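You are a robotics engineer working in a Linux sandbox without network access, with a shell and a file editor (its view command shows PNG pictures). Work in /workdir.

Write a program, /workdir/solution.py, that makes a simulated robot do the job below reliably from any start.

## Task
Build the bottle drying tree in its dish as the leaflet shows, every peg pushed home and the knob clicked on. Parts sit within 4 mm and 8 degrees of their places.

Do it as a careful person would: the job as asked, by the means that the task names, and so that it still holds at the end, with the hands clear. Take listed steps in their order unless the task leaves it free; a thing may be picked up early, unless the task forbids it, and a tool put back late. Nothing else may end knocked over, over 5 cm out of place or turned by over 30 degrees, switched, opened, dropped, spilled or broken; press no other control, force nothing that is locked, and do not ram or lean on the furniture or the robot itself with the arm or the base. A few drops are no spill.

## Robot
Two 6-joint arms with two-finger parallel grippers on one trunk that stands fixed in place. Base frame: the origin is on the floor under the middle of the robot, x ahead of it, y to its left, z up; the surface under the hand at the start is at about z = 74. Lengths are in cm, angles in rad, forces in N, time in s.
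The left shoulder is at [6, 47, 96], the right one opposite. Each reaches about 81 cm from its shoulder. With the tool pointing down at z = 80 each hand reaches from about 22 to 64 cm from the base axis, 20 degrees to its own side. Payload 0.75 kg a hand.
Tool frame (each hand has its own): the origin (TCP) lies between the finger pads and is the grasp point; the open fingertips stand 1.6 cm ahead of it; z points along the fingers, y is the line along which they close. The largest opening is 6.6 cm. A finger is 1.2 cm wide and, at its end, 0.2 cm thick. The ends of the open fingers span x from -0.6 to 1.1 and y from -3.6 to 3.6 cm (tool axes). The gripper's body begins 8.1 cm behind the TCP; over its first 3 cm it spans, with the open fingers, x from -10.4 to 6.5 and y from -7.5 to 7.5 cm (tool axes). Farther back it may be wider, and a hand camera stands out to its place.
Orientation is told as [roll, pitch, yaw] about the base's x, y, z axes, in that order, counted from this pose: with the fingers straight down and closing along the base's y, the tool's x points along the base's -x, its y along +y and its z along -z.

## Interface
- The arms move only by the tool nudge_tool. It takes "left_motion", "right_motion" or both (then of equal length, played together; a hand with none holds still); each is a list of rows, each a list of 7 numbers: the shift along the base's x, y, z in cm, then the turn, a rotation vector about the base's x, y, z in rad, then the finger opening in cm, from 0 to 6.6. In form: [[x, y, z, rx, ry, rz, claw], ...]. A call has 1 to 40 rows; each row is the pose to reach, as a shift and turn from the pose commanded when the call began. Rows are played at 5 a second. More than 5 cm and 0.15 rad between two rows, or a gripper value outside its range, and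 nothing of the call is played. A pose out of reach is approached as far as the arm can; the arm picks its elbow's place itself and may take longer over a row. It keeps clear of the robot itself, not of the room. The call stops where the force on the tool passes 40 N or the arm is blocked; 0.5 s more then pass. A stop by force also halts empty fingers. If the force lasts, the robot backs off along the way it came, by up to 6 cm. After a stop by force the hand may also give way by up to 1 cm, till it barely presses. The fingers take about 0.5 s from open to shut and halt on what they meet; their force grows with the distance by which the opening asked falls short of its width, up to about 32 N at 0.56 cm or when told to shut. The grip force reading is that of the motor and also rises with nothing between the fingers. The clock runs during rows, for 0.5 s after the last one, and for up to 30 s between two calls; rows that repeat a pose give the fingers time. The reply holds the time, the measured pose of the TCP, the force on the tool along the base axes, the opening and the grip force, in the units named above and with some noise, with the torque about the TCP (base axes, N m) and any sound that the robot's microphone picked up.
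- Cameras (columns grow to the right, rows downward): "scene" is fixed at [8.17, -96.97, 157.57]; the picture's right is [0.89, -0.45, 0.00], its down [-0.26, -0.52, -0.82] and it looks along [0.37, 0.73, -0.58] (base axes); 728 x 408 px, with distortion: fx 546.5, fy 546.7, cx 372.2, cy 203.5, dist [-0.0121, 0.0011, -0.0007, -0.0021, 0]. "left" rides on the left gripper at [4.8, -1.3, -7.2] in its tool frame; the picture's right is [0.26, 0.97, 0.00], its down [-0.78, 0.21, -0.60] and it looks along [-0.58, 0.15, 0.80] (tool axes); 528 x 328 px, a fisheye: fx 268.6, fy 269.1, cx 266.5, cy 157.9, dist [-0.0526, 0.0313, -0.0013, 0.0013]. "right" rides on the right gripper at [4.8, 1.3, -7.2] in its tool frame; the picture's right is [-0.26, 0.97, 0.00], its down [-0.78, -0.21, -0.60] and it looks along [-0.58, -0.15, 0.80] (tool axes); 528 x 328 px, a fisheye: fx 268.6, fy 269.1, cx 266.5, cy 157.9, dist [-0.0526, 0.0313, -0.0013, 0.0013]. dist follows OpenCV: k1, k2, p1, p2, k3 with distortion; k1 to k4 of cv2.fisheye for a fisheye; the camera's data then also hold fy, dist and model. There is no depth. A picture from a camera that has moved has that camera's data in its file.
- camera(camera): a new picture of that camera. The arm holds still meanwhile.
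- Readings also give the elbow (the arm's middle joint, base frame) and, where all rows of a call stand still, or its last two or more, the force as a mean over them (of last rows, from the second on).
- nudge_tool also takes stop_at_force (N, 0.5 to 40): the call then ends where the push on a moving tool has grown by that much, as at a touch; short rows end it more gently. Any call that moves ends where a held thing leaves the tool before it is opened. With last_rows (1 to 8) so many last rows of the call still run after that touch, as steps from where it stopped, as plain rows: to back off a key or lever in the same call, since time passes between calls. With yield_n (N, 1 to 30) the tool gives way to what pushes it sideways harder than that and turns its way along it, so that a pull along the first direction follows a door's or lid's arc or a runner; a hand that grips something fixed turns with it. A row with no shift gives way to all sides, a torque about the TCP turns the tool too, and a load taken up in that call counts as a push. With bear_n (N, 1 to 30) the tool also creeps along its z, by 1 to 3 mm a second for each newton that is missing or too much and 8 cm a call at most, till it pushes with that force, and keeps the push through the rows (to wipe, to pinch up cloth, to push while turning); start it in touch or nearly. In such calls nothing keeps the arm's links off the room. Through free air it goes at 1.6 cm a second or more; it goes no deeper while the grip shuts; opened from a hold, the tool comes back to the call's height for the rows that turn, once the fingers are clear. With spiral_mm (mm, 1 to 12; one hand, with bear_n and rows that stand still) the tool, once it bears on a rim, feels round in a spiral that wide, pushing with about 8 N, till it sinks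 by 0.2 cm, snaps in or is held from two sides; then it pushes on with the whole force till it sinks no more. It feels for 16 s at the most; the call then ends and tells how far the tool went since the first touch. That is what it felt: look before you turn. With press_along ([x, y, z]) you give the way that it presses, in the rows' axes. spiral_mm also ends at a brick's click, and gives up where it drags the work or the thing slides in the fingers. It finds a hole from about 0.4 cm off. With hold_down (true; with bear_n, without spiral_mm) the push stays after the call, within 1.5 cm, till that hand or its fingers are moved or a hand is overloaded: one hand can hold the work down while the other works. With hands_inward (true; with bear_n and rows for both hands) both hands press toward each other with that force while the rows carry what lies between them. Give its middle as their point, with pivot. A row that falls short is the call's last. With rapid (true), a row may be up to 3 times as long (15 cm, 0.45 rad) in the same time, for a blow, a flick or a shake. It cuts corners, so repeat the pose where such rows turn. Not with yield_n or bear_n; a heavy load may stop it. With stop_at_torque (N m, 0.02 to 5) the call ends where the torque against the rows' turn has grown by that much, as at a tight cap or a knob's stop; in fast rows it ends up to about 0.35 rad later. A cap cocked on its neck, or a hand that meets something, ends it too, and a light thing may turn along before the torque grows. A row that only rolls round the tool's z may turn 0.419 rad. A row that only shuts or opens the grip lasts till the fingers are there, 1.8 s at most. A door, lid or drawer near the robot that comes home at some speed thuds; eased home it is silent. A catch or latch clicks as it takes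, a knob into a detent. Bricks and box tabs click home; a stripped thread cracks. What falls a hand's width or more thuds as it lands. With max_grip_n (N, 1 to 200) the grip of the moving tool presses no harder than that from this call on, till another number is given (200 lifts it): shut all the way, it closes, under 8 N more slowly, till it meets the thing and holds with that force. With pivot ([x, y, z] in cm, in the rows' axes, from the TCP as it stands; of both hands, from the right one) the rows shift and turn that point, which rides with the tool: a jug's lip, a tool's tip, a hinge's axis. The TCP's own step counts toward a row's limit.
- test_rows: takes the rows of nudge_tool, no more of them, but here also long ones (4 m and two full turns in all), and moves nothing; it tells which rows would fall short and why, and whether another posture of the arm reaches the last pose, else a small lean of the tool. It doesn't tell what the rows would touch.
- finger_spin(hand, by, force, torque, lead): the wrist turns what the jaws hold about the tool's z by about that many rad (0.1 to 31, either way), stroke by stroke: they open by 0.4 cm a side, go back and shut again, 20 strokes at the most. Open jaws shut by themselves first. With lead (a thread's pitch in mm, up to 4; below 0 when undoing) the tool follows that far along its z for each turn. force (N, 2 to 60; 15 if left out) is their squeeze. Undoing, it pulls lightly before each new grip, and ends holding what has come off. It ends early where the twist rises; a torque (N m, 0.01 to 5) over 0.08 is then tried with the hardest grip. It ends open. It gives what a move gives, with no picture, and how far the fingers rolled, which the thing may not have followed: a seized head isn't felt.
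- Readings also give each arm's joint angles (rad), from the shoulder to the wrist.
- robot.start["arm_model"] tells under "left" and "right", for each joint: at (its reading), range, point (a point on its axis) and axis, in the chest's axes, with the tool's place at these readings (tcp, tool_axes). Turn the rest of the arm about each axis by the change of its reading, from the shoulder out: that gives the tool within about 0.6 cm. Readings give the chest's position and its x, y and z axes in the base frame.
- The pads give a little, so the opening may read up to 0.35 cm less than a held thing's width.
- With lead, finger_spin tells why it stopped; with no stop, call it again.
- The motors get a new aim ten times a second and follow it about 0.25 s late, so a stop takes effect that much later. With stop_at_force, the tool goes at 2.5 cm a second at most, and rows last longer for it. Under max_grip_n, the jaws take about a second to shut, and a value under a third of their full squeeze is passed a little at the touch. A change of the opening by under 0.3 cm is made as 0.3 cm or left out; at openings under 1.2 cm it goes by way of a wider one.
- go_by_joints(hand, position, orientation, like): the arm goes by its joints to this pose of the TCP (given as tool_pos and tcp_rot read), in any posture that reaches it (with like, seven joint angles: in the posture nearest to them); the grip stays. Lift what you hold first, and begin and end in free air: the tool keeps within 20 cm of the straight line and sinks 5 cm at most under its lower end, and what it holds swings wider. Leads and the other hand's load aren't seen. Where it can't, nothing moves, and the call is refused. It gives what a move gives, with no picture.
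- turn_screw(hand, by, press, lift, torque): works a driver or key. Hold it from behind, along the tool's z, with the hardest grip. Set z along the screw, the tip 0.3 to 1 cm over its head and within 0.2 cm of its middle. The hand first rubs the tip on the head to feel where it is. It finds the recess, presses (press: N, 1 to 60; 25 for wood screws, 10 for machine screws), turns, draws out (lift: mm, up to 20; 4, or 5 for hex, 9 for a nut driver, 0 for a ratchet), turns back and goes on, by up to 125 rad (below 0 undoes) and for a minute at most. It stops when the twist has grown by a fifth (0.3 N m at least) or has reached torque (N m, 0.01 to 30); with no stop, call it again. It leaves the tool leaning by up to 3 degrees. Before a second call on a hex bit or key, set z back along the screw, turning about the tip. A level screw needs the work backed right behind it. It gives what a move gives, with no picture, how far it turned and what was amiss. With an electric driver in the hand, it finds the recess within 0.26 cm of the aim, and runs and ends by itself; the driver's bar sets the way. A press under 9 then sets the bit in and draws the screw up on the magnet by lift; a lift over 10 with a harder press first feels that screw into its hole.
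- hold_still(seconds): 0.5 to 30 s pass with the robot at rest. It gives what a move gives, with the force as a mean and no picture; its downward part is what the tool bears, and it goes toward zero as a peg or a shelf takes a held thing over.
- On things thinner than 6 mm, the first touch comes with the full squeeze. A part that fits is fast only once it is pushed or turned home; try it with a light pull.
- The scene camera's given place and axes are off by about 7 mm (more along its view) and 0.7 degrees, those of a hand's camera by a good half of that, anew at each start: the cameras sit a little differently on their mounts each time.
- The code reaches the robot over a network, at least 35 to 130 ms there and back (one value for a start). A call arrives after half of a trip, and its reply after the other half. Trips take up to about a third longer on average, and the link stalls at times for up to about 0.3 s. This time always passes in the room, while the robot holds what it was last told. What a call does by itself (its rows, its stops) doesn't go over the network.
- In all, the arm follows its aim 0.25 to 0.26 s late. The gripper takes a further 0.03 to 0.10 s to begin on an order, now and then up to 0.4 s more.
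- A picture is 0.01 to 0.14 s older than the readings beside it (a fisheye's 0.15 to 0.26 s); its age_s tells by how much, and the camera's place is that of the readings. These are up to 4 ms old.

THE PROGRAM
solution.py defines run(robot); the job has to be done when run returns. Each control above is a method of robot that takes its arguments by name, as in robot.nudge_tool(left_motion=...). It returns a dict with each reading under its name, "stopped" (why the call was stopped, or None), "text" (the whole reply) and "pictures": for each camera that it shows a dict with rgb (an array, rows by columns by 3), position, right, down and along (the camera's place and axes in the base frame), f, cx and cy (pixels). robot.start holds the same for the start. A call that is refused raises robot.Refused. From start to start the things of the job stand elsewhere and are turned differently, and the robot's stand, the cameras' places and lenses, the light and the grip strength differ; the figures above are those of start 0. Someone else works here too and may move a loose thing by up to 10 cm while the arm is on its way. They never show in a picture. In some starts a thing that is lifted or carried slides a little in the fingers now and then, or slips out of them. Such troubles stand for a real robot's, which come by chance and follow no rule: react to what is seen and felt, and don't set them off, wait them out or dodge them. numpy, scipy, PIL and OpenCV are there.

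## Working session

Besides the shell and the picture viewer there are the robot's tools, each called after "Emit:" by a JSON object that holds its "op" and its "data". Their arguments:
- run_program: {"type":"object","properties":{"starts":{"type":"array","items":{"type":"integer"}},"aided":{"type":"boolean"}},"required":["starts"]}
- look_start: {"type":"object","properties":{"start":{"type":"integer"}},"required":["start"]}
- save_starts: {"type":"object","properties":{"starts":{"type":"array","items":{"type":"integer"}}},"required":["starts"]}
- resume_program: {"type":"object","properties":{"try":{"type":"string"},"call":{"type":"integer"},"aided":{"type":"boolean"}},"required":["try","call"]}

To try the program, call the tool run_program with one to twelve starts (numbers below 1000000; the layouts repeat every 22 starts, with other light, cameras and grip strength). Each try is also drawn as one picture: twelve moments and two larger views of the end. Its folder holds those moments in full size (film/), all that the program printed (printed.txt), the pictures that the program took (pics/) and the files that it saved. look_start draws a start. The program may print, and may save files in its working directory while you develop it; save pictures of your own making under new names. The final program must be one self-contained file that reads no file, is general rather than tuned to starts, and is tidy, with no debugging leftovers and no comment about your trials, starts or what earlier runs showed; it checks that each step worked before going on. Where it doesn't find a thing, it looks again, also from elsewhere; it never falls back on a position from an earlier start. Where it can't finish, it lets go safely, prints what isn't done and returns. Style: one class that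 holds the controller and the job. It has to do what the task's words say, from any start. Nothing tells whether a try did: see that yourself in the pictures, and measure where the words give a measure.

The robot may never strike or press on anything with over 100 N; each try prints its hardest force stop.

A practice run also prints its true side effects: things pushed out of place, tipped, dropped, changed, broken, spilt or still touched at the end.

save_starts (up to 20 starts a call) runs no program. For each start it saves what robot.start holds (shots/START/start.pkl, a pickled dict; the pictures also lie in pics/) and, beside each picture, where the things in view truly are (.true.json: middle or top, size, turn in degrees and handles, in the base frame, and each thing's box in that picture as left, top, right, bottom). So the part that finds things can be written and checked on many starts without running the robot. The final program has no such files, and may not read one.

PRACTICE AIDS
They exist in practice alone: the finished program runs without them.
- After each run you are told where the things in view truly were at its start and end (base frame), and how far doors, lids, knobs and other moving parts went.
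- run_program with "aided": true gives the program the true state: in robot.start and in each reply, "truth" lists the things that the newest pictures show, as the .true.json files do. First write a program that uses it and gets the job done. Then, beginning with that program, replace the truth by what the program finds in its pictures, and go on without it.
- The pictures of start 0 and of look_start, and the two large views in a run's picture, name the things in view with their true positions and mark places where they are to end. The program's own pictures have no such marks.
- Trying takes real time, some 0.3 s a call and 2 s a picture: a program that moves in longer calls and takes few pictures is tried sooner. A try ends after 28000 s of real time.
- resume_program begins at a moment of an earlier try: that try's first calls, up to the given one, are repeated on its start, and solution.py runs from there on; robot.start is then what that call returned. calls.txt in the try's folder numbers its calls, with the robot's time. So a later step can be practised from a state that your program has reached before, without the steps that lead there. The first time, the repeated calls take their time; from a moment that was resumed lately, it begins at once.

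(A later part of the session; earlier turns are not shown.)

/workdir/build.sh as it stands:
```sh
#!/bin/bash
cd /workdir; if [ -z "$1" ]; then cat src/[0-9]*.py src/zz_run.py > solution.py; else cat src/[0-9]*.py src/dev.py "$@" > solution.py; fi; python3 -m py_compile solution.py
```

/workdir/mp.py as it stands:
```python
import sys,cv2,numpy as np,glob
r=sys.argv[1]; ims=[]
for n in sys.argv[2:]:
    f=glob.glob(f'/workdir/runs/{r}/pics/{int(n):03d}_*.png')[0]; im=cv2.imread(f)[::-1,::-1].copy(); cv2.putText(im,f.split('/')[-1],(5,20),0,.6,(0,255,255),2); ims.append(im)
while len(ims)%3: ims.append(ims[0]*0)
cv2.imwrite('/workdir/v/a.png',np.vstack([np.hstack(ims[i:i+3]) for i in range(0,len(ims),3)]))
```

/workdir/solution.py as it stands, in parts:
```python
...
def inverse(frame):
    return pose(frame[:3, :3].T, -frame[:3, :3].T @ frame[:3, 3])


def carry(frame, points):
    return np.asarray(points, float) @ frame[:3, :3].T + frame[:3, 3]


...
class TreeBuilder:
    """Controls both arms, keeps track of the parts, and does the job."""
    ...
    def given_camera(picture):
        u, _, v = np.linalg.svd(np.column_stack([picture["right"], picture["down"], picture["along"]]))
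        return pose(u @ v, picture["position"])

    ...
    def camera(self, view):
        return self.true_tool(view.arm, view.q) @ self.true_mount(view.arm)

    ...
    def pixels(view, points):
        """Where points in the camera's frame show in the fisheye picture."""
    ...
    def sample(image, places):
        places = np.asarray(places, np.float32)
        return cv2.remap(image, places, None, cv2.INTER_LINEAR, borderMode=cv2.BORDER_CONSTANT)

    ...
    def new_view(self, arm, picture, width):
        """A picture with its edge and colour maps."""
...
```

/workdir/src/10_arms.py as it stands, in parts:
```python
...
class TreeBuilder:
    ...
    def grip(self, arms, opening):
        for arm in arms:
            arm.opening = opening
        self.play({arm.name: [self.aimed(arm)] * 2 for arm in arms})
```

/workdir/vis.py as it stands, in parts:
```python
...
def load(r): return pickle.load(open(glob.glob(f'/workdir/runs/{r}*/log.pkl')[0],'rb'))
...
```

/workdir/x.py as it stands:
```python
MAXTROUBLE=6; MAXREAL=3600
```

View /workdir/runs/039_start32/film.png

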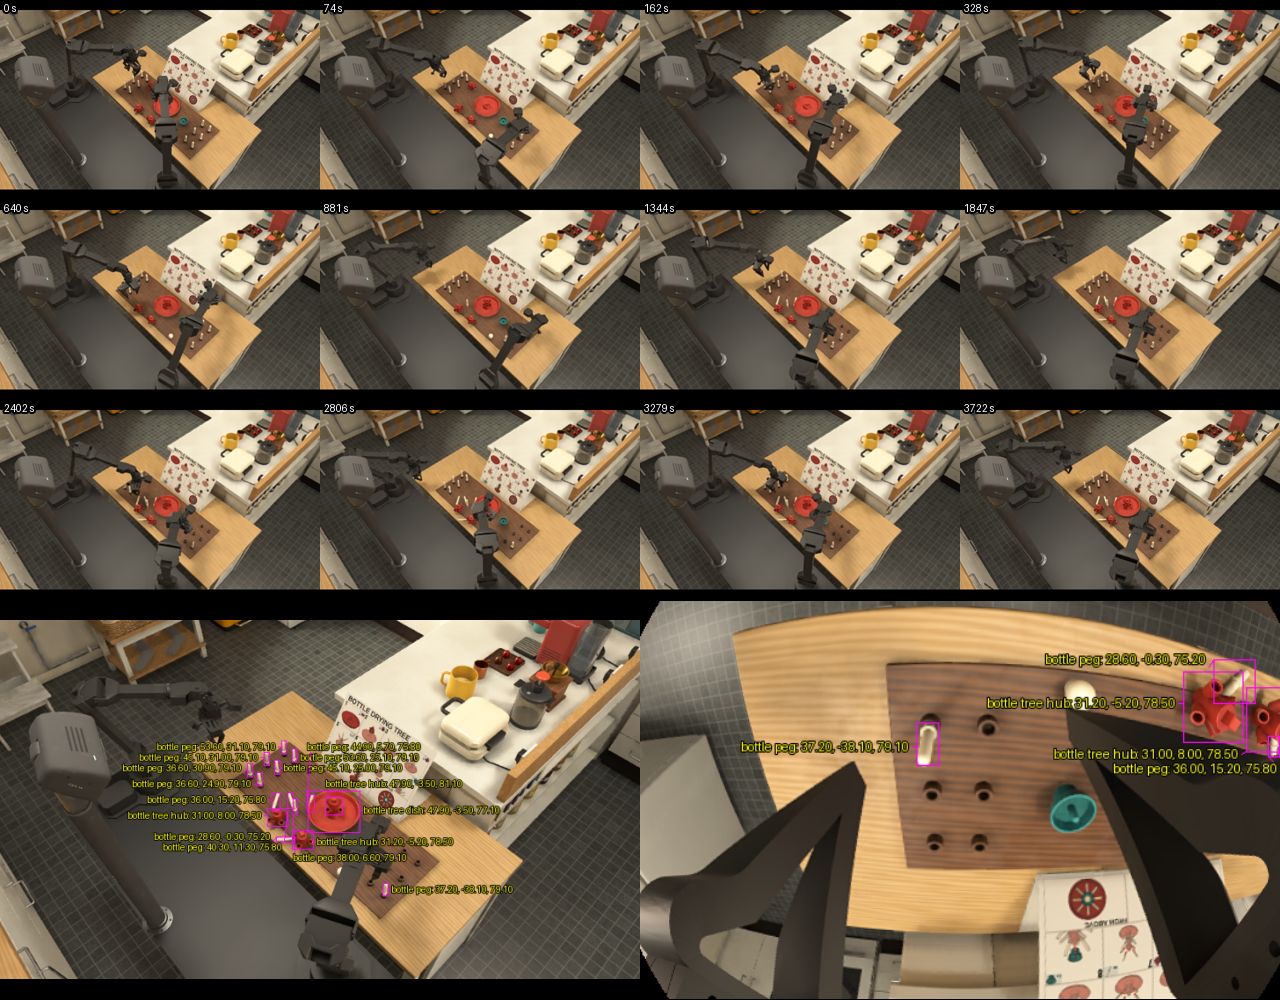

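View /workdir/runs/039_start41/film.png

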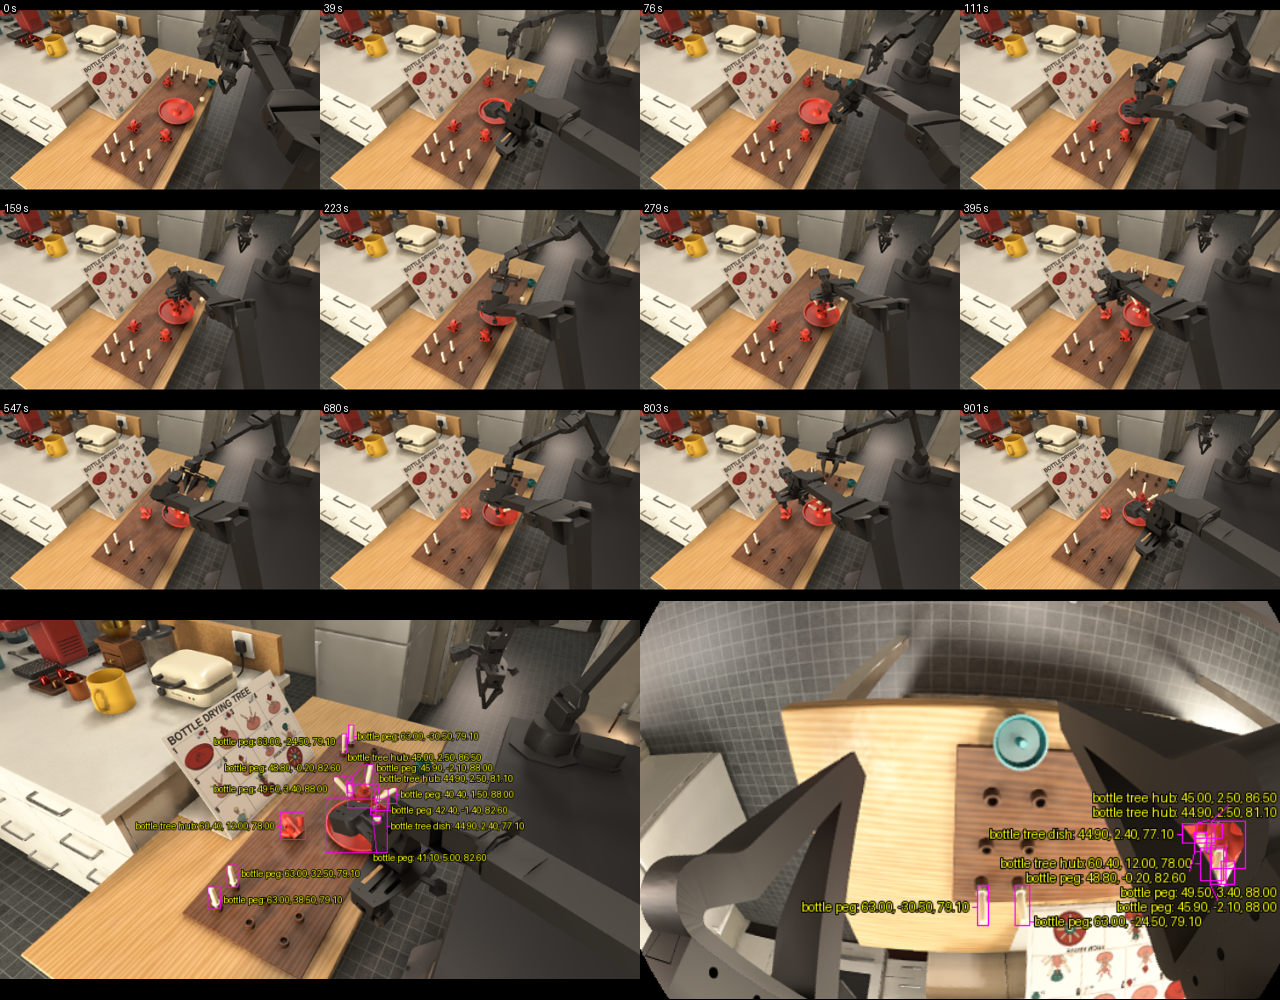

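```bash
cd /workdir; ls runs/039_start32/pics | grep png | head -60 | tr '\n' ' '; python3 mp.py 039_start32 $(ls runs/039_start32/pics | grep left.png | sed -n '8p;10p;12p;14p;16p;18p' | cut -d_ -f1)
```

```text
000_left.png 000_right.png 000_scene.png 006_left.png 008_left.png 011_left.png 013_left.png 017_right.png 020_right.png 022_right.png 025_right.png 027_right.png 030_right.png 032_right.png 034_left.png 037_right.png 039_right.png 041_right.png 044_right.png 046_left.png 049_left.png 051_right.png 054_left.png 056_left.png 059_left.png 061_right.png 064_left.png 066_left.png 069_right.png 071_right.png 074_left.png 076_left.png 079_right.png 081_right.png 084_right.png 086_left.png 089_left.png 091_right.png 094_right.png 096_right.png 099_right.png 1001_left.png 1003_left.png 1005_left.png 1007_left.png 1009_left.png 1011_left.png 1013_right.png 1015_left.png 1017_right.png 1019_right.png 101_left.png 1021_left.png 1023_left.png 1025_right.png 1027_left.png 1029_left.png 1031_left.png 1033_left.png 1036_left.png 
```

View /workdir/v/a.png

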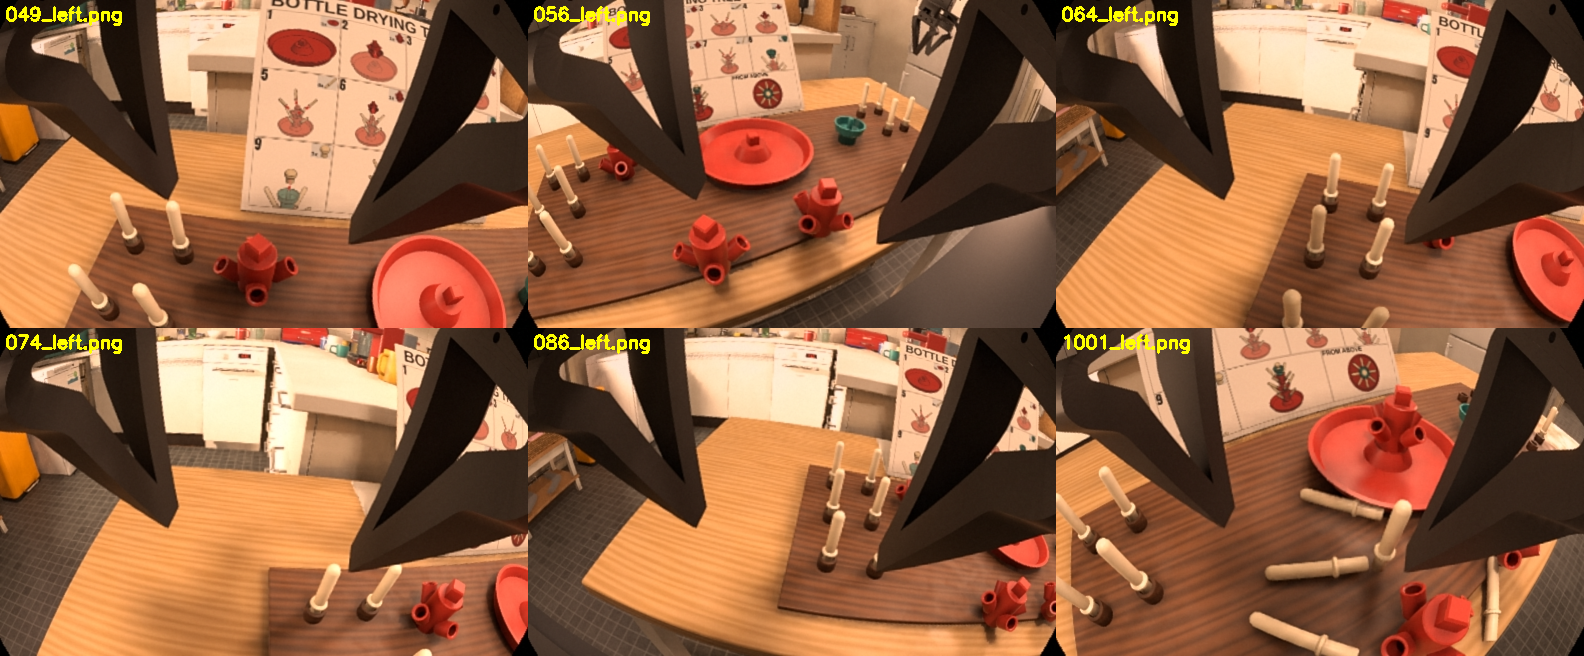

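Emit:
{"op": "save_starts", "data": {"starts": [22,23,24,25,26,27,28,29,30,31,32,33,34,35,36,37,38,39,41,43]}}

```text
shots/22: start.pkl, pics/000_scene.true.json, pics/000_right.true.json, pics/000_left.true.json
shots/23: start.pkl, pics/000_scene.true.json, pics/000_right.true.json, pics/000_left.true.json
shots/24: start.pkl, pics/000_scene.true.json, pics/000_right.true.json, pics/000_left.true.json
shots/25: start.pkl, pics/000_scene.true.json, pics/000_right.true.json, pics/000_left.true.json
shots/26: start.pkl, pics/000_scene.true.json, pics/000_right.true.json, pics/000_left.true.json
shots/27: start.pkl, pics/000_scene.true.json, pics/000_right.true.json, pics/000_left.true.json
shots/28: start.pkl, pics/000_scene.true.json, pics/000_right.true.json, pics/000_left.true.json
shots/29: start.pkl, pics/000_scene.true.json, pics/000_right.true.json, pics/000_left.true.json
shots/30: start.pkl, pics/000_scene.true.json, pics/000_right.true.json, pics/000_left.true.json
shots/31: start.pkl, pics/000_scene.true.json, pics/000_right.true.json, pics/000_left.true.json
shots/32: start.pkl, pics/000_scene.true.json, pics/000_right.true.json, pics/000_left.true.json
shots/33: start.pkl, pics/000_scene.true.json, pics/000_right.true.json, pics/000_left.true.json
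shots/34: start.pkl, pics/000_scene.true.json, pics/000_right.true.json, pics/000_left.true.json
shots/35: start.pkl, pics/000_scene.true.json, pics/000_right.true.json, pics/000_left.true.json
shots/36: start.pkl, pics/000_scene.true.json, pics/000_right.true.json, pics/000_left.true.json
shots/37: start.pkl, pics/000_scene.true.json, pics/000_right.true.json, pics/000_left.true.json
shots/38: start.pkl, pics/000_scene.true.json, pics/000_right.true.json, pics/000_left.true.json
shots/39: start.pkl, pics/000_scene.true.json, pics/000_right.true.json, pics/000_left.true.json
shots/41: start.pkl, pics/000_scene.true.json, pics/000_right.true.json, pics/000_left.true.json
shots/43: start.pkl, pics/000_scene.true.json, pics/000_right.true.json, pics/000_left.true.json
```

Emit:
{"op": "save_starts", "data": {"starts": [1000,1001,1002,1003,1004,1005,1006,1007,1008,1009,1010,1011,1012,1013,1014,1015,1016,1017,1018,1019]}}

```text
shots/1000: start.pkl, pics/000_scene.true.json, pics/000_right.true.json, pics/000_left.true.json
shots/1001: start.pkl, pics/000_scene.true.json, pics/000_right.true.json, pics/000_left.true.json
shots/1002: start.pkl, pics/000_scene.true.json, pics/000_right.true.json, pics/000_left.true.json
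shots/1003: start.pkl, pics/000_scene.true.json, pics/000_right.true.json, pics/000_left.true.json
shots/1004: start.pkl, pics/000_scene.true.json, pics/000_right.true.json, pics/000_left.true.json
shots/1005: start.pkl, pics/000_scene.true.json, pics/000_right.true.json, pics/000_left.true.json
shots/1006: start.pkl, pics/000_scene.true.json, pics/000_right.true.json, pics/000_left.true.json
shots/1007: start.pkl, pics/000_scene.true.json, pics/000_right.true.json, pics/000_left.true.json
shots/1008: start.pkl, pics/000_scene.true.json, pics/000_right.true.json, pics/000_left.true.json
shots/1009: start.pkl, pics/000_scene.true.json, pics/000_right.true.json, pics/000_left.true.json
shots/1010: start.pkl, pics/000_scene.true.json, pics/000_right.true.json, pics/000_left.true.json
shots/1011: start.pkl, pics/000_scene.true.json, pics/000_right.true.json, pics/000_left.true.json
shots/1012: start.pkl, pics/000_scene.true.json, pics/000_right.true.json, pics/000_left.true.json
shots/1013: start.pkl, pics/000_scene.true.json, pics/000_right.true.json, pics/000_left.true.json
shots/1014: start.pkl, pics/000_scene.true.json, pics/000_right.true.json, pics/000_left.true.json
shots/1015: start.pkl, pics/000_scene.true.json, pics/000_right.true.json, pics/000_left.true.json
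shots/1016: start.pkl, pics/000_scene.true.json, pics/000_right.true.json, pics/000_left.true.json
shots/1017: start.pkl, pics/000_scene.true.json, pics/000_right.true.json, pics/000_left.true.json
shots/1018: start.pkl, pics/000_scene.true.json, pics/000_right.true.json, pics/000_left.true.json
shots/1019: start.pkl, pics/000_scene.true.json, pics/000_right.true.json, pics/000_left.true.json
```

Emit:
{"op": "save_starts", "data": {"starts": [1020,1021,1022,1023,1024,1025,1026,1027,1028,1029,1030,1031,1032,1033,1034,1035,1036,1037,1038,1039]}}

```text
shots/1020: start.pkl, pics/000_scene.true.json, pics/000_right.true.json, pics/000_left.true.json
shots/1021: start.pkl, pics/000_scene.true.json, pics/000_right.true.json, pics/000_left.true.json
shots/1022: start.pkl, pics/000_scene.true.json, pics/000_right.true.json, pics/000_left.true.json
shots/1023: start.pkl, pics/000_scene.true.json, pics/000_right.true.json, pics/000_left.true.json
shots/1024: start.pkl, pics/000_scene.true.json, pics/000_right.true.json, pics/000_left.true.json
shots/1025: start.pkl, pics/000_scene.true.json, pics/000_right.true.json, pics/000_left.true.json
shots/1026: start.pkl, pics/000_scene.true.json, pics/000_right.true.json, pics/000_left.true.json
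shots/1027: start.pkl, pics/000_scene.true.json, pics/000_right.true.json, pics/000_left.true.json
shots/1028: start.pkl, pics/000_scene.true.json, pics/000_right.true.json, pics/000_left.true.json
shots/1029: start.pkl, pics/000_scene.true.json, pics/000_right.true.json, pics/000_left.true.json
shots/1030: start.pkl, pics/000_scene.true.json, pics/000_right.true.json, pics/000_left.true.json
shots/1031: start.pkl, pics/000_scene.true.json, pics/000_right.true.json, pics/000_left.true.json
shots/1032: start.pkl, pics/000_scene.true.json, pics/000_right.true.json, pics/000_left.true.json
shots/1033: start.pkl, pics/000_scene.true.json, pics/000_right.true.json, pics/000_left.true.json
shots/1034: start.pkl, pics/000_scene.true.json, pics/000_right.true.json, pics/000_left.true.json
shots/1035: start.pkl, pics/000_scene.true.json, pics/000_right.true.json, pics/000_left.true.json
shots/1036: start.pkl, pics/000_scene.true.json, pics/000_right.true.json, pics/000_left.true.json
shots/1037: start.pkl, pics/000_scene.true.json, pics/000_right.true.json, pics/000_left.true.json
shots/1038: start.pkl, pics/000_scene.true.json, pics/000_right.true.json, pics/000_left.true.json
shots/1039: start.pkl, pics/000_scene.true.json, pics/000_right.true.json, pics/000_left.true.json
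```

```bash
cd /workdir
ls shots | tr '\n' ' '; head -c 900 shots/32/pics/000_left.true.json; python3 - <<'E'
import cv2,numpy as np,glob,os
S=sorted(int(d) for d in os.listdir('/workdir/shots'))
ims=[]
for s in S:
    for h in('left','right'):
        im=cv2.resize(cv2.imread(f'/workdir/shots/{s}/pics/000_{h}.png')[::-1,::-1],None,fx=.25,fy=.25,interpolation=cv2.INTER_AREA); cv2.putText(im,f'{s}{h[0]}',(2,12),0,.4,(0,255,255),1); ims.append(im)
while len(ims)%14: ims.append(ims[0]*0)
cv2.imwrite('/workdir/v/a.png',np.vstack([np.hstack(ims[i:i+14]) for i in range(0,len(ims),14)]))
E
```

```text
0 1 10 1000 1001 1002 1003 1004 1005 1006 1007 1008 1009 1010 1011 1012 1013 1014 1015 1016 1017 1018 1019 1020 1021 1022 1023 1024 1025 1026 1027 1028 1029 1030 1031 1032 1033 1034 1035 1036 1037 1038 1039 11 12 13 14 15 16 17 18 19 2 22 23 24 25 26 27 28 29 3 30 31 32 33 34 35 36 37 38 39 4 41 43 5 6 7 8 9 {"time_s": 0.0, "things": [{"name": "bottle tree dish", "centre": [47.9, -3.5, 77.1], "size": [18.6, 18.6, 4.2], "yaw": -89.0, "tilt": 0, "foot_top_z": [75.0, 79.2], "box": [37, 11, 154, 112]}, {"name": "bottle tree hub", "centre": [51.6, 17.2, 78.5], "size": [7.9, 7.9, 7.0], "yaw": -84.0, "tilt": 0, "foot_top_z": [75.0, 82.0], "box": [193, 109, 251, 161]}, {"name": "bottle peg", "centre": [36.6, 24.9, 79.1], "size": [1.7, 1.7, 8.2], "yaw": -89.0, "tilt": 0, "foot_top_z": [75.0, 83.2], "box": [298, 32, 321, 53]}, {"name": "bottle peg", "centre": [45.1, 25.0, 79.1], "size": [1.7, 1.7, 8.2], "yaw": -89.0, "tilt": 0, "foot_top_z": [75.0, 83.2], "box": [282, 95, 299, 126]}, {"name": "bottle peg", "centre": [53.6, 25.1, 79.1], "size": [1.7, 1.7, 8.2], "yaw": -89.0, "tilt": 0, "foot_top_z": [75.0, 83.2], "box": [268, 149, 281, 185]}, {"name": "bottle peg", "centre": [36.6, 30.9, 79.1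], "size":
```

View /workdir/v/a.png

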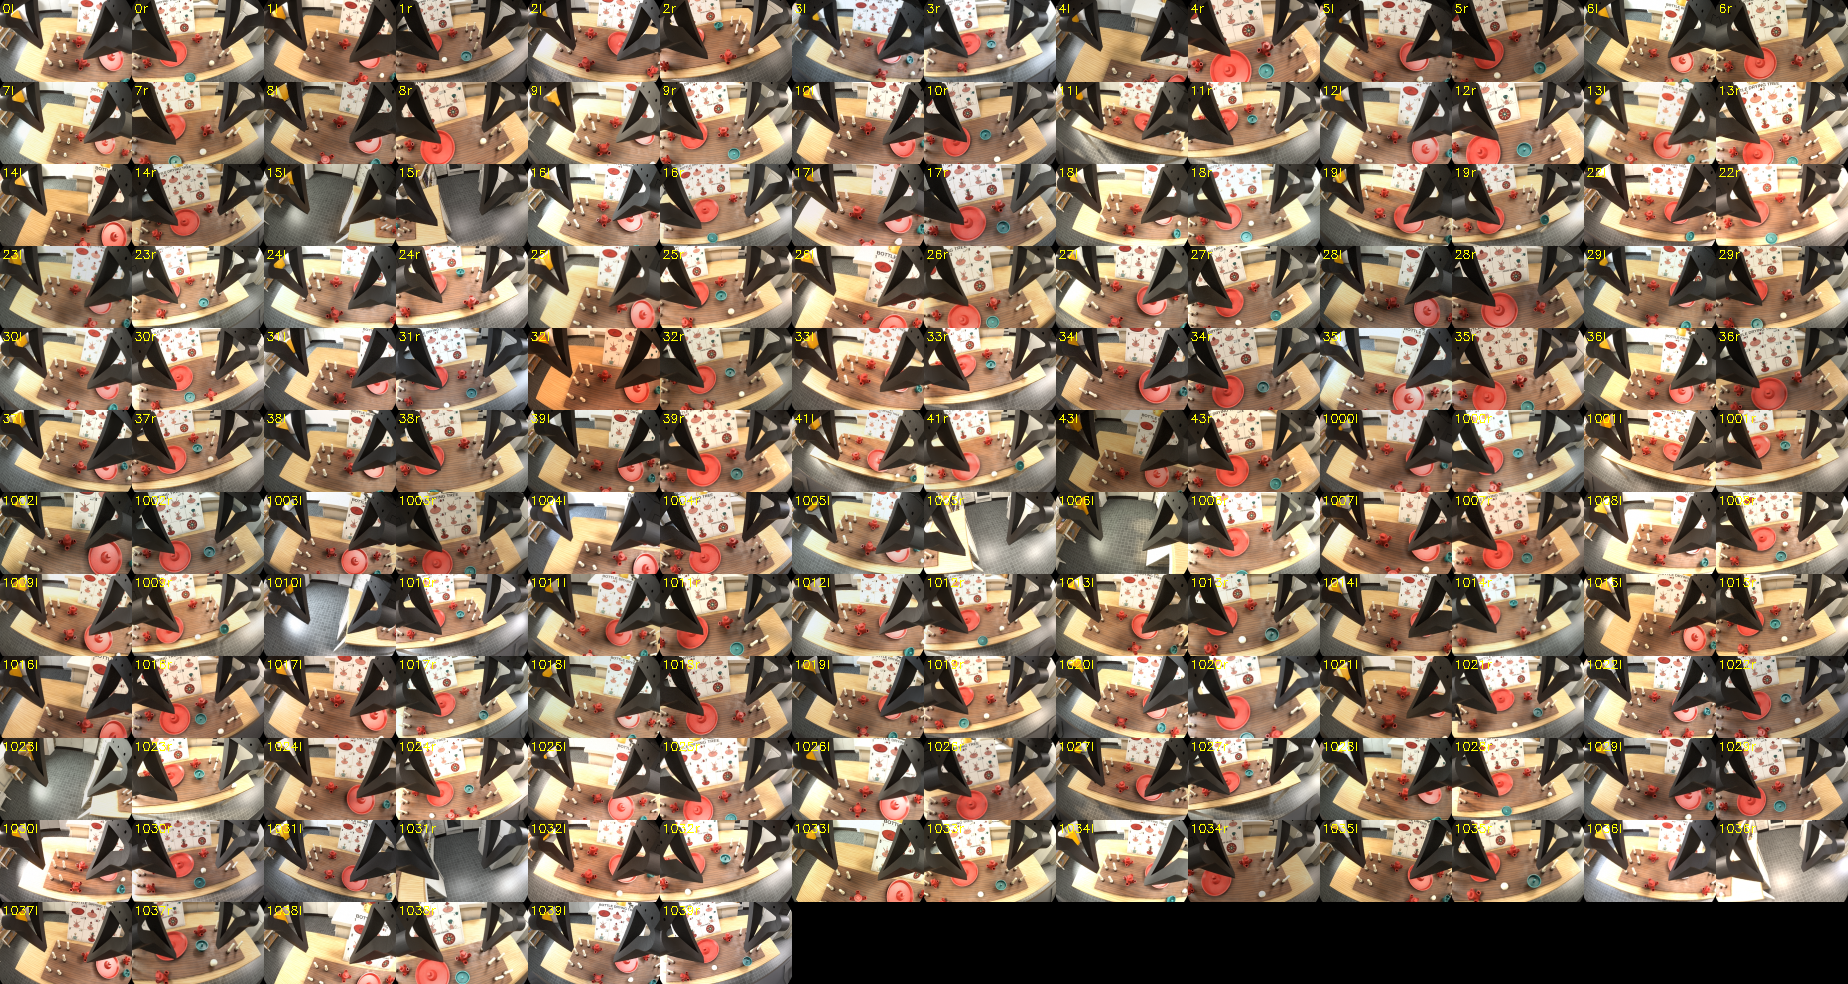

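```bash
cd /workdir; ./build.sh x.py; cat > cs.py <<'E'
import pickle,os,json,numpy as np,cv2
import solution as S
from solution import *
class R: pass
rows=[]
for s in sorted(int(d) for d in os.listdir('shots')):
    r=R(); r.start=pickle.load(open(f'shots/{s}/start.pkl','rb')); b=TreeBuilder(r)
    for h,a in b.arms.items():
        v=b.new_view(a,r.start['pictures'][h],6.6); T=json.load(open(f'shots/{s}/pics/000_{h}.true.json'))['things']
        cam=b.camera(v); im=v.image
        D=[t for t in T if t['name'].endswith('dish')]
        P=[t for t in T if t['name'].endswith('peg')]
        if not D or len(P)<2: continue
        d=np.array(D[0]['centre'])
        g=np.array([[d[0]+x,d[1]+y,75] for x in np.arange(-8,8.1,1) for y in np.arange(-30,30.1,1) if np.hypot(x,y)>12])
        px=b.pixels(v,carry(inverse(cam),g)); ok=b.sample(v.clear,px[None])[0]>.99
        if ok.sum()<80: continue
        board=np.median(b.sample(im,px[ok][None])[0],0)
        cols=[]
        for t in P:
            l,tp,rr,bt=t['box']; c=im[tp:bt+1,l:rr+1].reshape(-1,3); m=v.clear[tp:bt+1,l:rr+1].reshape(-1)>.5
            if m.mean()>.95 and len(c)>150:
                c=c[c[:,2]>=np.percentile(c[:,2],80)]; cols.append(np.median(c,0))
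        if not cols: continue
        fm=cv2.erode((v.clear<.5).astype(np.uint8),np.ones((25,25),np.uint8))>0
        fm[:60]=0; fm[:,:40]=0; fm[:,-40:]=0
        c=im[fm]; c=c[(c[:,1]>20)&(c[:,1]<90)]
        fing=np.exp(np.median(np.log(c+1)-np.log(c[:,1:2]+1),0))*np.median(c[:,1])
        rows.append((s,h,board,np.median(cols,0),fing))
L=lambda k:np.log(np.array([r[k] for r in rows])+12)
B,P,Fi=L(2),L(3),L(4)
np.set_printoptions(precision=3)
for n,X in (('board',B),('peg',P),('fing',Fi),('peg-board',P-B),('peg-fing',P-Fi)):
    print(n,'G',np.percentile(X[:,1],[0,5,50,95,100]),'G-R',np.percentile(X[:,1]-X[:,0],[0,5,50,95,100]),'B-G',np.percentile(X[:,2]-X[:,1],[0,5,50,95,100]))
print(len(rows),np.median([r[2] for r in rows],0))
for r in rows:
    if r[0] in(32,33,43): print(r)
E
python3 cs.py
```

```text
Traceback (most recent call last):
  File "/workdir/cs.py", line 21, in <module>
    l,tp,rr,bt=t['box']; c=im[tp:bt+1,l:rr+1].reshape(-1,3); m=v.clear[tp:bt+1,l:rr+1].reshape(-1)>.5
               ~^^^^^^^
KeyError: 'box'
```

```bash
cd /workdir; python3 - <<'E'
import glob,cv2,json,numpy as np
# start 33: find consecutive double looks
import re
F=sorted(glob.glob('runs/039_start33/pics/*.png'),key=lambda f:int(f.split('/')[-1].split('_')[0]))
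N=[(int(f.split('/')[-1].split('_')[0]),f.split('_')[-1][:-4]) for f in F]
print([a for a,b in zip(N,N[1:]) if a[1]==b[1] and b[0]==a[0]+1])
E
```

```text
[(79, 'left'), (404, 'left'), (413, 'left'), (426, 'left'), (434, 'left'), (442, 'left'), (456, 'left'), (464, 'left'), (477, 'left'), (491, 'left'), (499, 'left'), (507, 'left'), (521, 'left'), (534, 'left'), (542, 'left')]
```

```bash
cd /workdir; sed -i "s/P=\[t for t in T if t\['name'\].endswith('peg')\]/P=[t for t in T if t['name'].endswith('peg') and 'box' in t]/" cs.py; python3 cs.py;  python3 mp.py 039_start33 79 404 405 426 491 543
```

```text
board G [4.397 4.57  4.844 5.05  5.182] G-R [-0.481 -0.385 -0.288 -0.216 -0.178] B-G [-0.352 -0.312 -0.233 -0.169 -0.139]
peg G [5.149 5.32  5.498 5.585 5.587] G-R [-0.232 -0.11  -0.039  0.001  0.032] B-G [-0.303 -0.22  -0.132 -0.048 -0.008]
fing G [3.746 3.814 3.968 4.127 4.207] G-R [-0.302 -0.169 -0.108 -0.058 -0.013] B-G [-0.254 -0.172 -0.124 -0.059  0.004]
peg-board G [0.326 0.501 0.658 0.837 0.917] G-R [0.102 0.168 0.244 0.328 0.469] B-G [-0.048  0.012  0.106  0.203  0.236]
peg-fing G [1.229 1.368 1.522 1.649 1.758] G-R [-0.071 -0.011  0.067  0.14   0.184] B-G [-0.147 -0.1   -0.011  0.098  0.144]
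155 [155.842 115.031  87.356]
(32, 'left', array([131.309,  76.559,  50.393], dtype=float32), array([252.561, 197.732, 142.86 ], dtype=float32), array([57.329, 39.281, 27.768], dtype=float32))
(32, 'right', array([120.57 ,  93.629,  71.715], dtype=float32), array([231.981, 203.205, 151.714], dtype=float32), array([42.557, 36.892, 29.932], dtype=float32))
(33, 'left', array([190.489, 120.194,  86.594], dtype=float32), array([253.378, 243.417, 216.115], dtype=float32), array([50.521, 40.4  , 32.757], dtype=float32))
(33, 'right', array([181.679, 143.692, 113.035], dtype=float32), array([254.308, 250.567, 222.896], dtype=float32), array([56.114, 46.609, 38.859], dtype=float32))
(43, 'left', array([104.31 ,  69.174,  46.925], dtype=float32), array([178.901, 164.46 , 132.374], dtype=float32), array([47.104, 39.461, 30.904], dtype=float32))
(43, 'right', array([131.741,  91.958,  67.997], dtype=float32), array([253.396, 230.933, 177.575], dtype=float32), array([48.601, 41.511, 33.789], dtype=float32))/workdir/cs.py:22: RuntimeWarning: Mean of empty slice.
  if m.mean()>.95 and len(c)>150:
numpy/_core/_methods.py:144: RuntimeWarning: invalid value encountered in scalar divide
  ret = ret.dtype.type(ret / rcount)
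```

View /workdir/v/a.png

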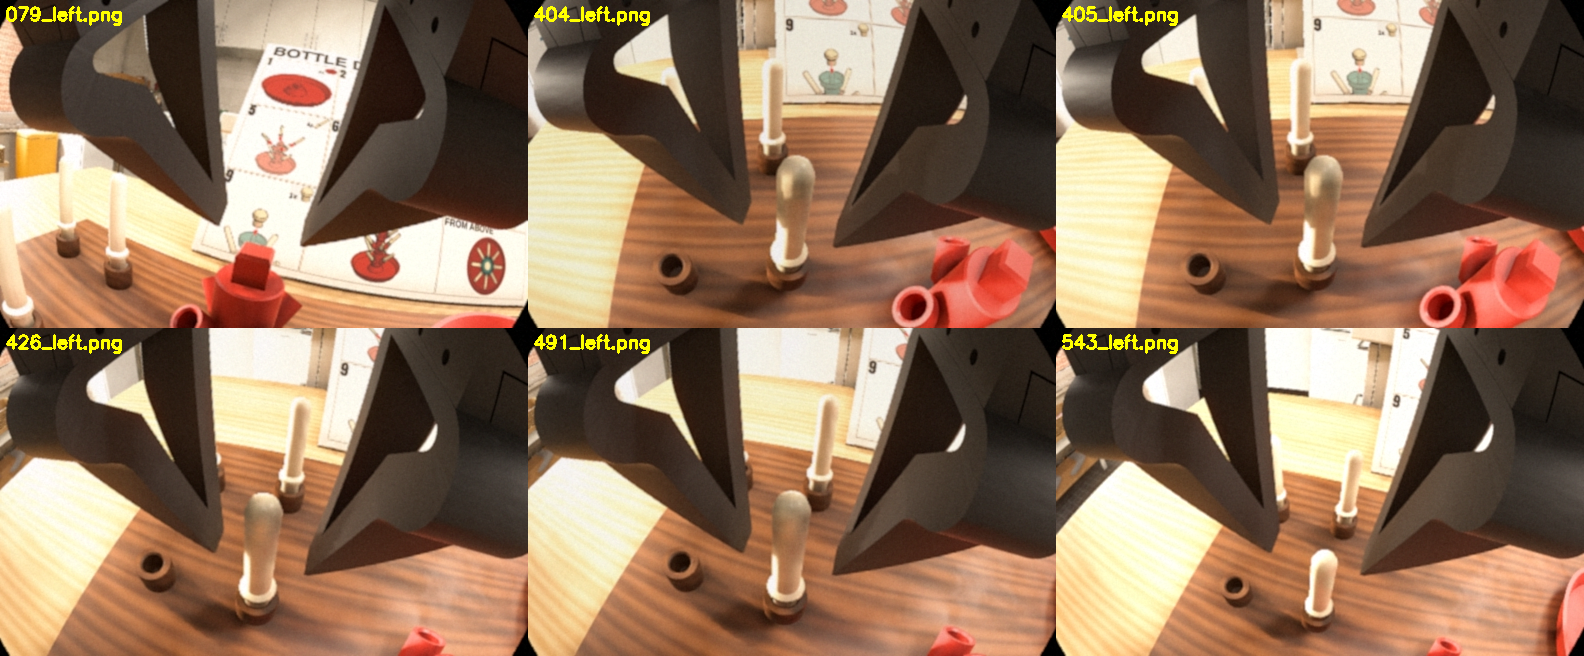

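```bash
cd /workdir; ls runs/039_start41/pics | grep png | sort -n | tail -8 | tr '\n' ' '; python3 mp.py 039_start41 $(ls runs/039_start41/pics | grep png | sort -n | tail -6 | cut -d_ -f1); tail -5 runs/039_start41/calls.txt; cat x1.py; cat b2.sh; cat x2.py | head -60
```

```text
546_left.png 548_left.png 550_left.png 552_left.png 554_right.png 556_right.png 558_left.png 560_left.png 504 889.0 s camera
505 894.1 s nudge_tool
506 894.1 s camera
507 897.8 s nudge_tool
508 900.6 s nudge_tool
MAXTROUBLE=30; MAXREAL=3000; PEGS=12; PDROP=.5; KINDS=('peg',)
class Dev(Dev):
    fuse=None
    def note_load(s,t):
        if not hasattr(s,'rng'): s.rng=np.random.default_rng(int(abs(s.reading['left_tool_pos'][0])*100))
        calm=not s.unfound() and not s.lying('peg') and all(p.rack or not getattr(p,'dropped',0) for p in s.those('peg','loose','held'))
        if calm and t.part.kind in KINDS and t.part.state=='loose' and not getattr(t.part,'dropped',0) and s.fuse is None and s.rng.uniform()<PDROP: s.fuse=t.arm.name; t.part.dropped=1
        super().note_load(t)
    def travel(s,a,g):
        s.go=a.load and s.fuse==a.name and a.name
        try: super().travel(a,g)
        finally: s.go=None
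    def play(s,paths,**o):
        h=getattr(s,'go',None)
        if not h or h not in paths: return super().play(paths,**o)
        a=s.arms[h]; P=paths[h]; s.go=s.fuse=None; k=max(1,int(len(P)*s.rng.uniform(.1,.65)))
        super().play({h:P[:k]}); a.opening=KIT[a.load.part.kind].width+1.2; super().play({h:(P[k:]+P[-1:]*3)[:3]}); s.say('DROP',nm(a.load.part),F(s.tool(a)[:3,3],0)); s.grip([a],0); return False
    def step(s):
        if len(s.those('peg','built'))>=PEGS and PEGS<12 and not s.lying('peg'): raise Done()
        if any(t['centre'][2]<60 for t in s.robot.truth or []): s.say('FLOOR'); raise Done()
        super().step()
./build.sh x2.py; sed -i 's/and len(pegs) < 4:/and False:/; s/for kind in ("hub", "peg", "cup", "knob")/for kind in ("hub", "cup", "knob")/' solution.py; python3 -m py_compile solution.py
MAXTROUBLE=30; MAXREAL=2000; PEGS=12; PDROP=.85; KINDS=("hub","cup","knob")
class Dev(Dev):
    fuse=None
    def note_load(s,t):
        if not hasattr(s,'rng'): s.rng=np.random.default_rng(int(abs(s.reading['left_tool_pos'][0])*100))
        calm=not s.unfound() and not s.lying('peg') and all(p.rack or not getattr(p,'dropped',0) for p in s.those('peg','loose','held'))
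        if calm and t.part.kind in KINDS and t.part.state=='loose' and not getattr(t.part,'dropped',0) and s.fuse is None and s.rng.uniform()<PDROP: s.fuse=t.arm.name; t.part.dropped=1
        super().note_load(t)
    def travel(s,a,g):
        s.go=a.load and s.fuse==a.name and a.name
        try: super().travel(a,g)
        finally: s.go=None
    def play(s,paths,**o):
        h=getattr(s,'go',None)
        if not h or h not in paths: return super().play(paths,**o)
        a=s.arms[h]; P=paths[h]; s.go=s.fuse=None; k=max(1,int(len(P)*s.rng.uniform(.1,.65)))
        super().play({h:P[:k]}); a.opening=KIT[a.load.part.kind].width+1.2; super().play({h:(P[k:]+P[-1:]*3)[:3]}); s.say('DROP',nm(a.load.part),F(s.tool(a)[:3,3],0)); s.grip([a],0); return False
    def step(s):
        if len(s.those('peg','built'))>=PEGS and PEGS<12 and not s.lying('peg'): raise Done()
        if any(t['centre'][2]<60 for t in s.robot.truth or []): s.say('FLOOR'); raise Done()
        super().step()
```

View /workdir/v/a.png

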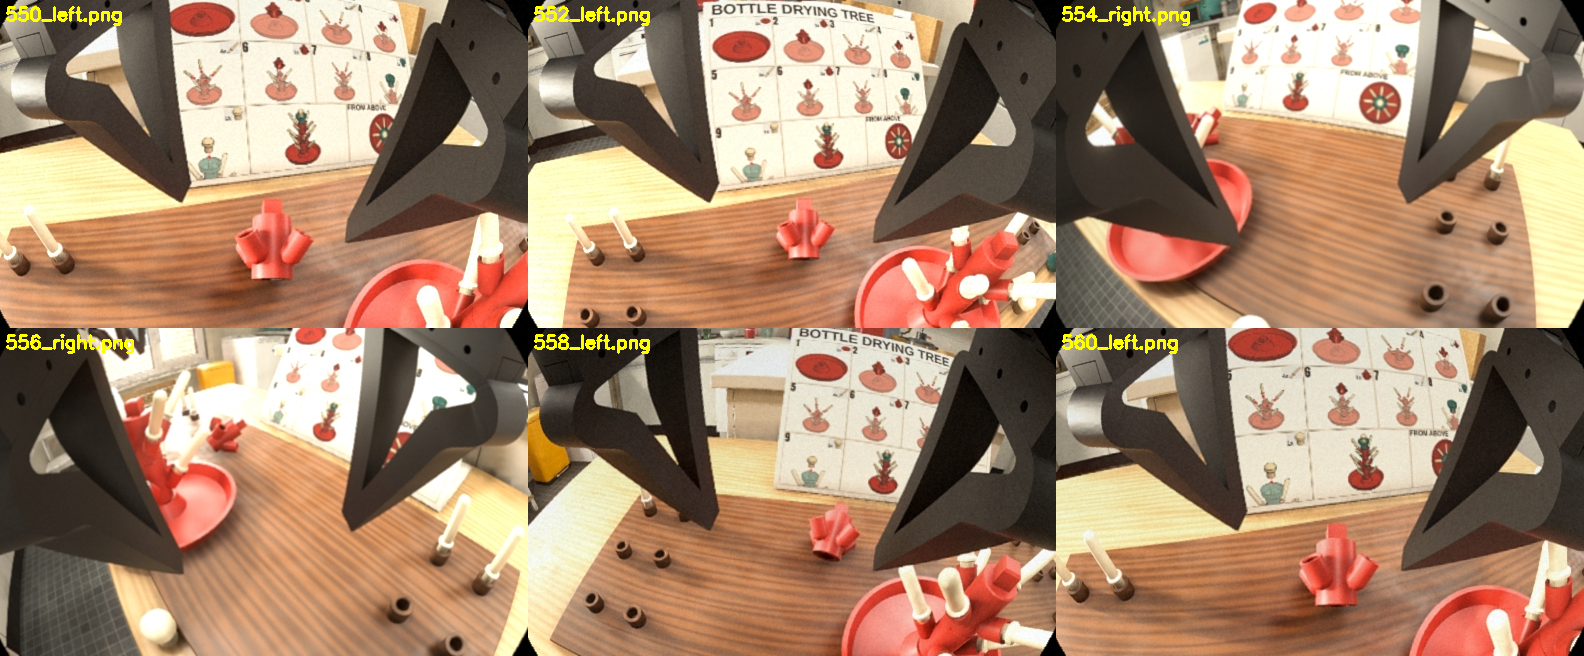

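```bash
cd /workdir; cat > cs2.py <<'E'
import pickle,os,json,glob,numpy as np,cv2
from solution import *
class R: pass
np.set_printoptions(precision=2,suppress=True)
G=np.array([(x,y,0) for x in range(-8,9,2) for y in range(-34,35,2) if abs(y)>11],float)
for run in sorted(glob.glob('runs/035_*')+glob.glob('runs/039_*')):
    s=run.split('start')[1]
    if not os.path.exists(f'shots/{s}'): continue
    r=R(); r.start=pickle.load(open(f'shots/{s}/start.pkl','rb')); b=TreeBuilder(r)
    T=sum([json.load(open(f))['things'] for f in glob.glob(f'shots/{s}/pics/*.true.json')],[])
    d=np.array([t for t in T if t['name'].endswith('dish')][0]['centre'])*[1,1,0]+[0,0,75]
    for h,a in b.arms.items():
        F=sorted(glob.glob(f'{run}/pics/*_{h}.png'),key=lambda f:int(f.split('/')[-1].split('_')[0]))[1:]
        v=b.new_view(a,r.start['pictures'][h],6.6); clear=v.clear; M=[]
        for f in F[:10]+F[10::8]:
            p=json.load(open(f[:-3]+'json')); L=np.log(cv2.GaussianBlur(cv2.imread(f)[...,::-1].astype(np.float32),(0,0),.6)+12)
            px=b.pixels(Record(lens=p),carry(inverse(b.given_camera(p)),G+d))[None]
            c=b.sample(np.dstack([L[...,1]-L[...,0],L[...,1]]),px)[b.sample(clear,px)>.99]
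            if len(c)>50: M.append(np.median(c,0))
        M=np.array(M); print(s,h[0],len(M),'first3',np.median(M[:3],0),'first8',np.median(M[:8],0),'all',np.median(M,0),'iqr',np.subtract(*np.percentile(M,[75,25],axis=0)))
E
python3 cs2.py
```

```text
22 l 15 first3 [-0.34  4.88] first8 [-0.35  4.86] all [-0.35  4.82] iqr [0.05 0.13]
22 r 17 first3 [-0.36  4.94] first8 [-0.36  4.94] all [-0.36  4.91] iqr [0.04 0.1 ]
23 l 19 first3 [-0.25  4.73] first8 [-0.25  4.72] all [-0.24  4.71] iqr [0.03 0.19]
23 r 17 first3 [-0.29  4.7 ] first8 [-0.28  4.8 ] all [-0.29  4.79] iqr [0.1  0.17]
24 l 21 first3 [-0.23  5.01] first8 [-0.23  4.94] all [-0.23  4.92] iqr [0.05 0.17]
24 r 18 first3 [-0.26  4.94] first8 [-0.28  4.93] all [-0.28  4.93] iqr [0.04 0.09]
25 l 21 first3 [-0.25  4.72] first8 [-0.28  4.77] all [-0.25  4.78] iqr [0.05 0.16]
25 r 18 first3 [-0.3   4.84] first8 [-0.31  4.85] all [-0.31  4.89] iqr [0.02 0.1 ]
26 l 21 first3 [-0.28  4.92] first8 [-0.29  4.76] all [-0.28  4.79] iqr [0.08 0.17]
26 r 16 first3 [-0.24  4.92] first8 [-0.29  4.76] all [-0.28  4.72] iqr [0.08 0.23]
27 l 19 first3 [-0.22  4.75] first8 [-0.25  4.7 ] all [-0.23  4.75] iqr [0.05 0.14]
27 r 17 first3 [-0.23  4.92] first8 [-0.28  4.8 ] all [-0.24  4.82] iqr [0.12 0.17]
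28 l 17 first3 [-0.24  4.42] first8 [-0.24  4.53] all [-0.25  4.52] iqr [0.03 0.17]
28 r 18 first3 [-0.28  4.56] first8 [-0.29  4.55] all [-0.29  4.53] iqr [0.04 0.16]
29 l 16 first3 [-0.24  4.92] first8 [-0.26  4.81] all [-0.25  4.88] iqr [0.04 0.22]
29 r 15 first3 [-0.28  4.89] first8 [-0.32  4.7 ] all [-0.32  4.72] iqr [0.06 0.11]
30 l 16 first3 [-0.27  4.72] first8 [-0.27  4.72] all [-0.26  4.74] iqr [0.06 0.2 ]
30 r 17 first3 [-0.27  4.9 ] first8 [-0.3   4.85] all [-0.27  4.86] iqr [0.05 0.13]
31 l 19 first3 [-0.3   4.83] first8 [-0.32  4.73] all [-0.31  4.81] iqr [0.14 0.19]
31 r 23 first3 [-0.19  4.83] first8 [-0.23  4.79] all [-0.23  4.78] iqr [0.08 0.15]
32 l 67 first3 [-0.47  4.58] first8 [-0.46  4.57] all [-0.46  4.57] iqr [0.05 0.09]
32 r 33 first3 [-0.26  4.75] first8 [-0.28  4.69] all [-0.27  4.68] iqr [0.05 0.1 ]
33 l 26 first3 [-0.37  4.92] first8 [-0.38  4.91] all [-0.36  4.92] iqr [0.09 0.06]
33 r 21 first3 [-0.31  4.98] first8 [-0.31  4.83] all [-0.31  4.84] iqr [0.04 0.18]
34 l 16 first3 [-0.23  4.82] first8 [-0.25  4.77] all [-0.24  4.68] iqr [0.04 0.23]
34 r 19 first3 [-0.25  4.75] first8 [-0.28  4.66] all [-0.25  4.66] iqr [0.07 0.12]
35 l 17 first3 [-0.18  4.96] first8 [-0.2   4.91] all [-0.2   4.91] iqr [0.04 0.15]
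35 r 17 first3 [-0.29  4.86] first8 [-0.33  4.81] all [-0.31  4.81] iqr [0.05 0.1 ]
36 l 18 first3 [-0.29  4.8 ] first8 [-0.29  4.65] all [-0.3   4.67] iqr [0.06 0.22]
36 r 17 first3 [-0.28  4.63] first8 [-0.29  4.63] all [-0.29  4.61] iqr [0.03 0.07]
37 l 16 first3 [-0.25  4.75] first8 [-0.24  4.73] all [-0.23  4.69] iqr [0.08 0.15]
37 r 19 first3 [-0.27  4.81] first8 [-0.29  4.71] all [-0.27  4.74] iqr [0.03 0.14]
38 l 16 first3 [-0.29  4.52] first8 [-0.28  4.53] all [-0.26  4.62] iqr [0.05 0.14]
38 r 20 first3 [-0.27  4.78] first8 [-0.29  4.77] all [-0.29  4.7 ] iqr [0.02 0.14]
39 l 15 first3 [-0.3   4.56] first8 [-0.29  4.51] all [-0.3   4.49] iqr [0.04 0.12]
39 r 19 first3 [-0.31  4.75] first8 [-0.34  4.75] all [-0.3   4.75] iqr [0.1  0.16]
41 l 16 first3 [-0.28  5.04] first8 [-0.31  4.93] all [-0.29  4.92] iqr [0.04 0.18]
41 r 13 first3 [-0.26  5.12] first8 [-0.28  4.99] all [-0.28  4.96] iqr [0.02 0.09]
43 l 34 first3 [-0.3   4.48] first8 [-0.32  4.4 ] all [-0.33  4.29] iqr [0.04 0.41]
43 r 17 first3 [-0.29  4.82] first8 [-0.33  4.66] all [-0.31  4.66] iqr [0.04 0.14]
```

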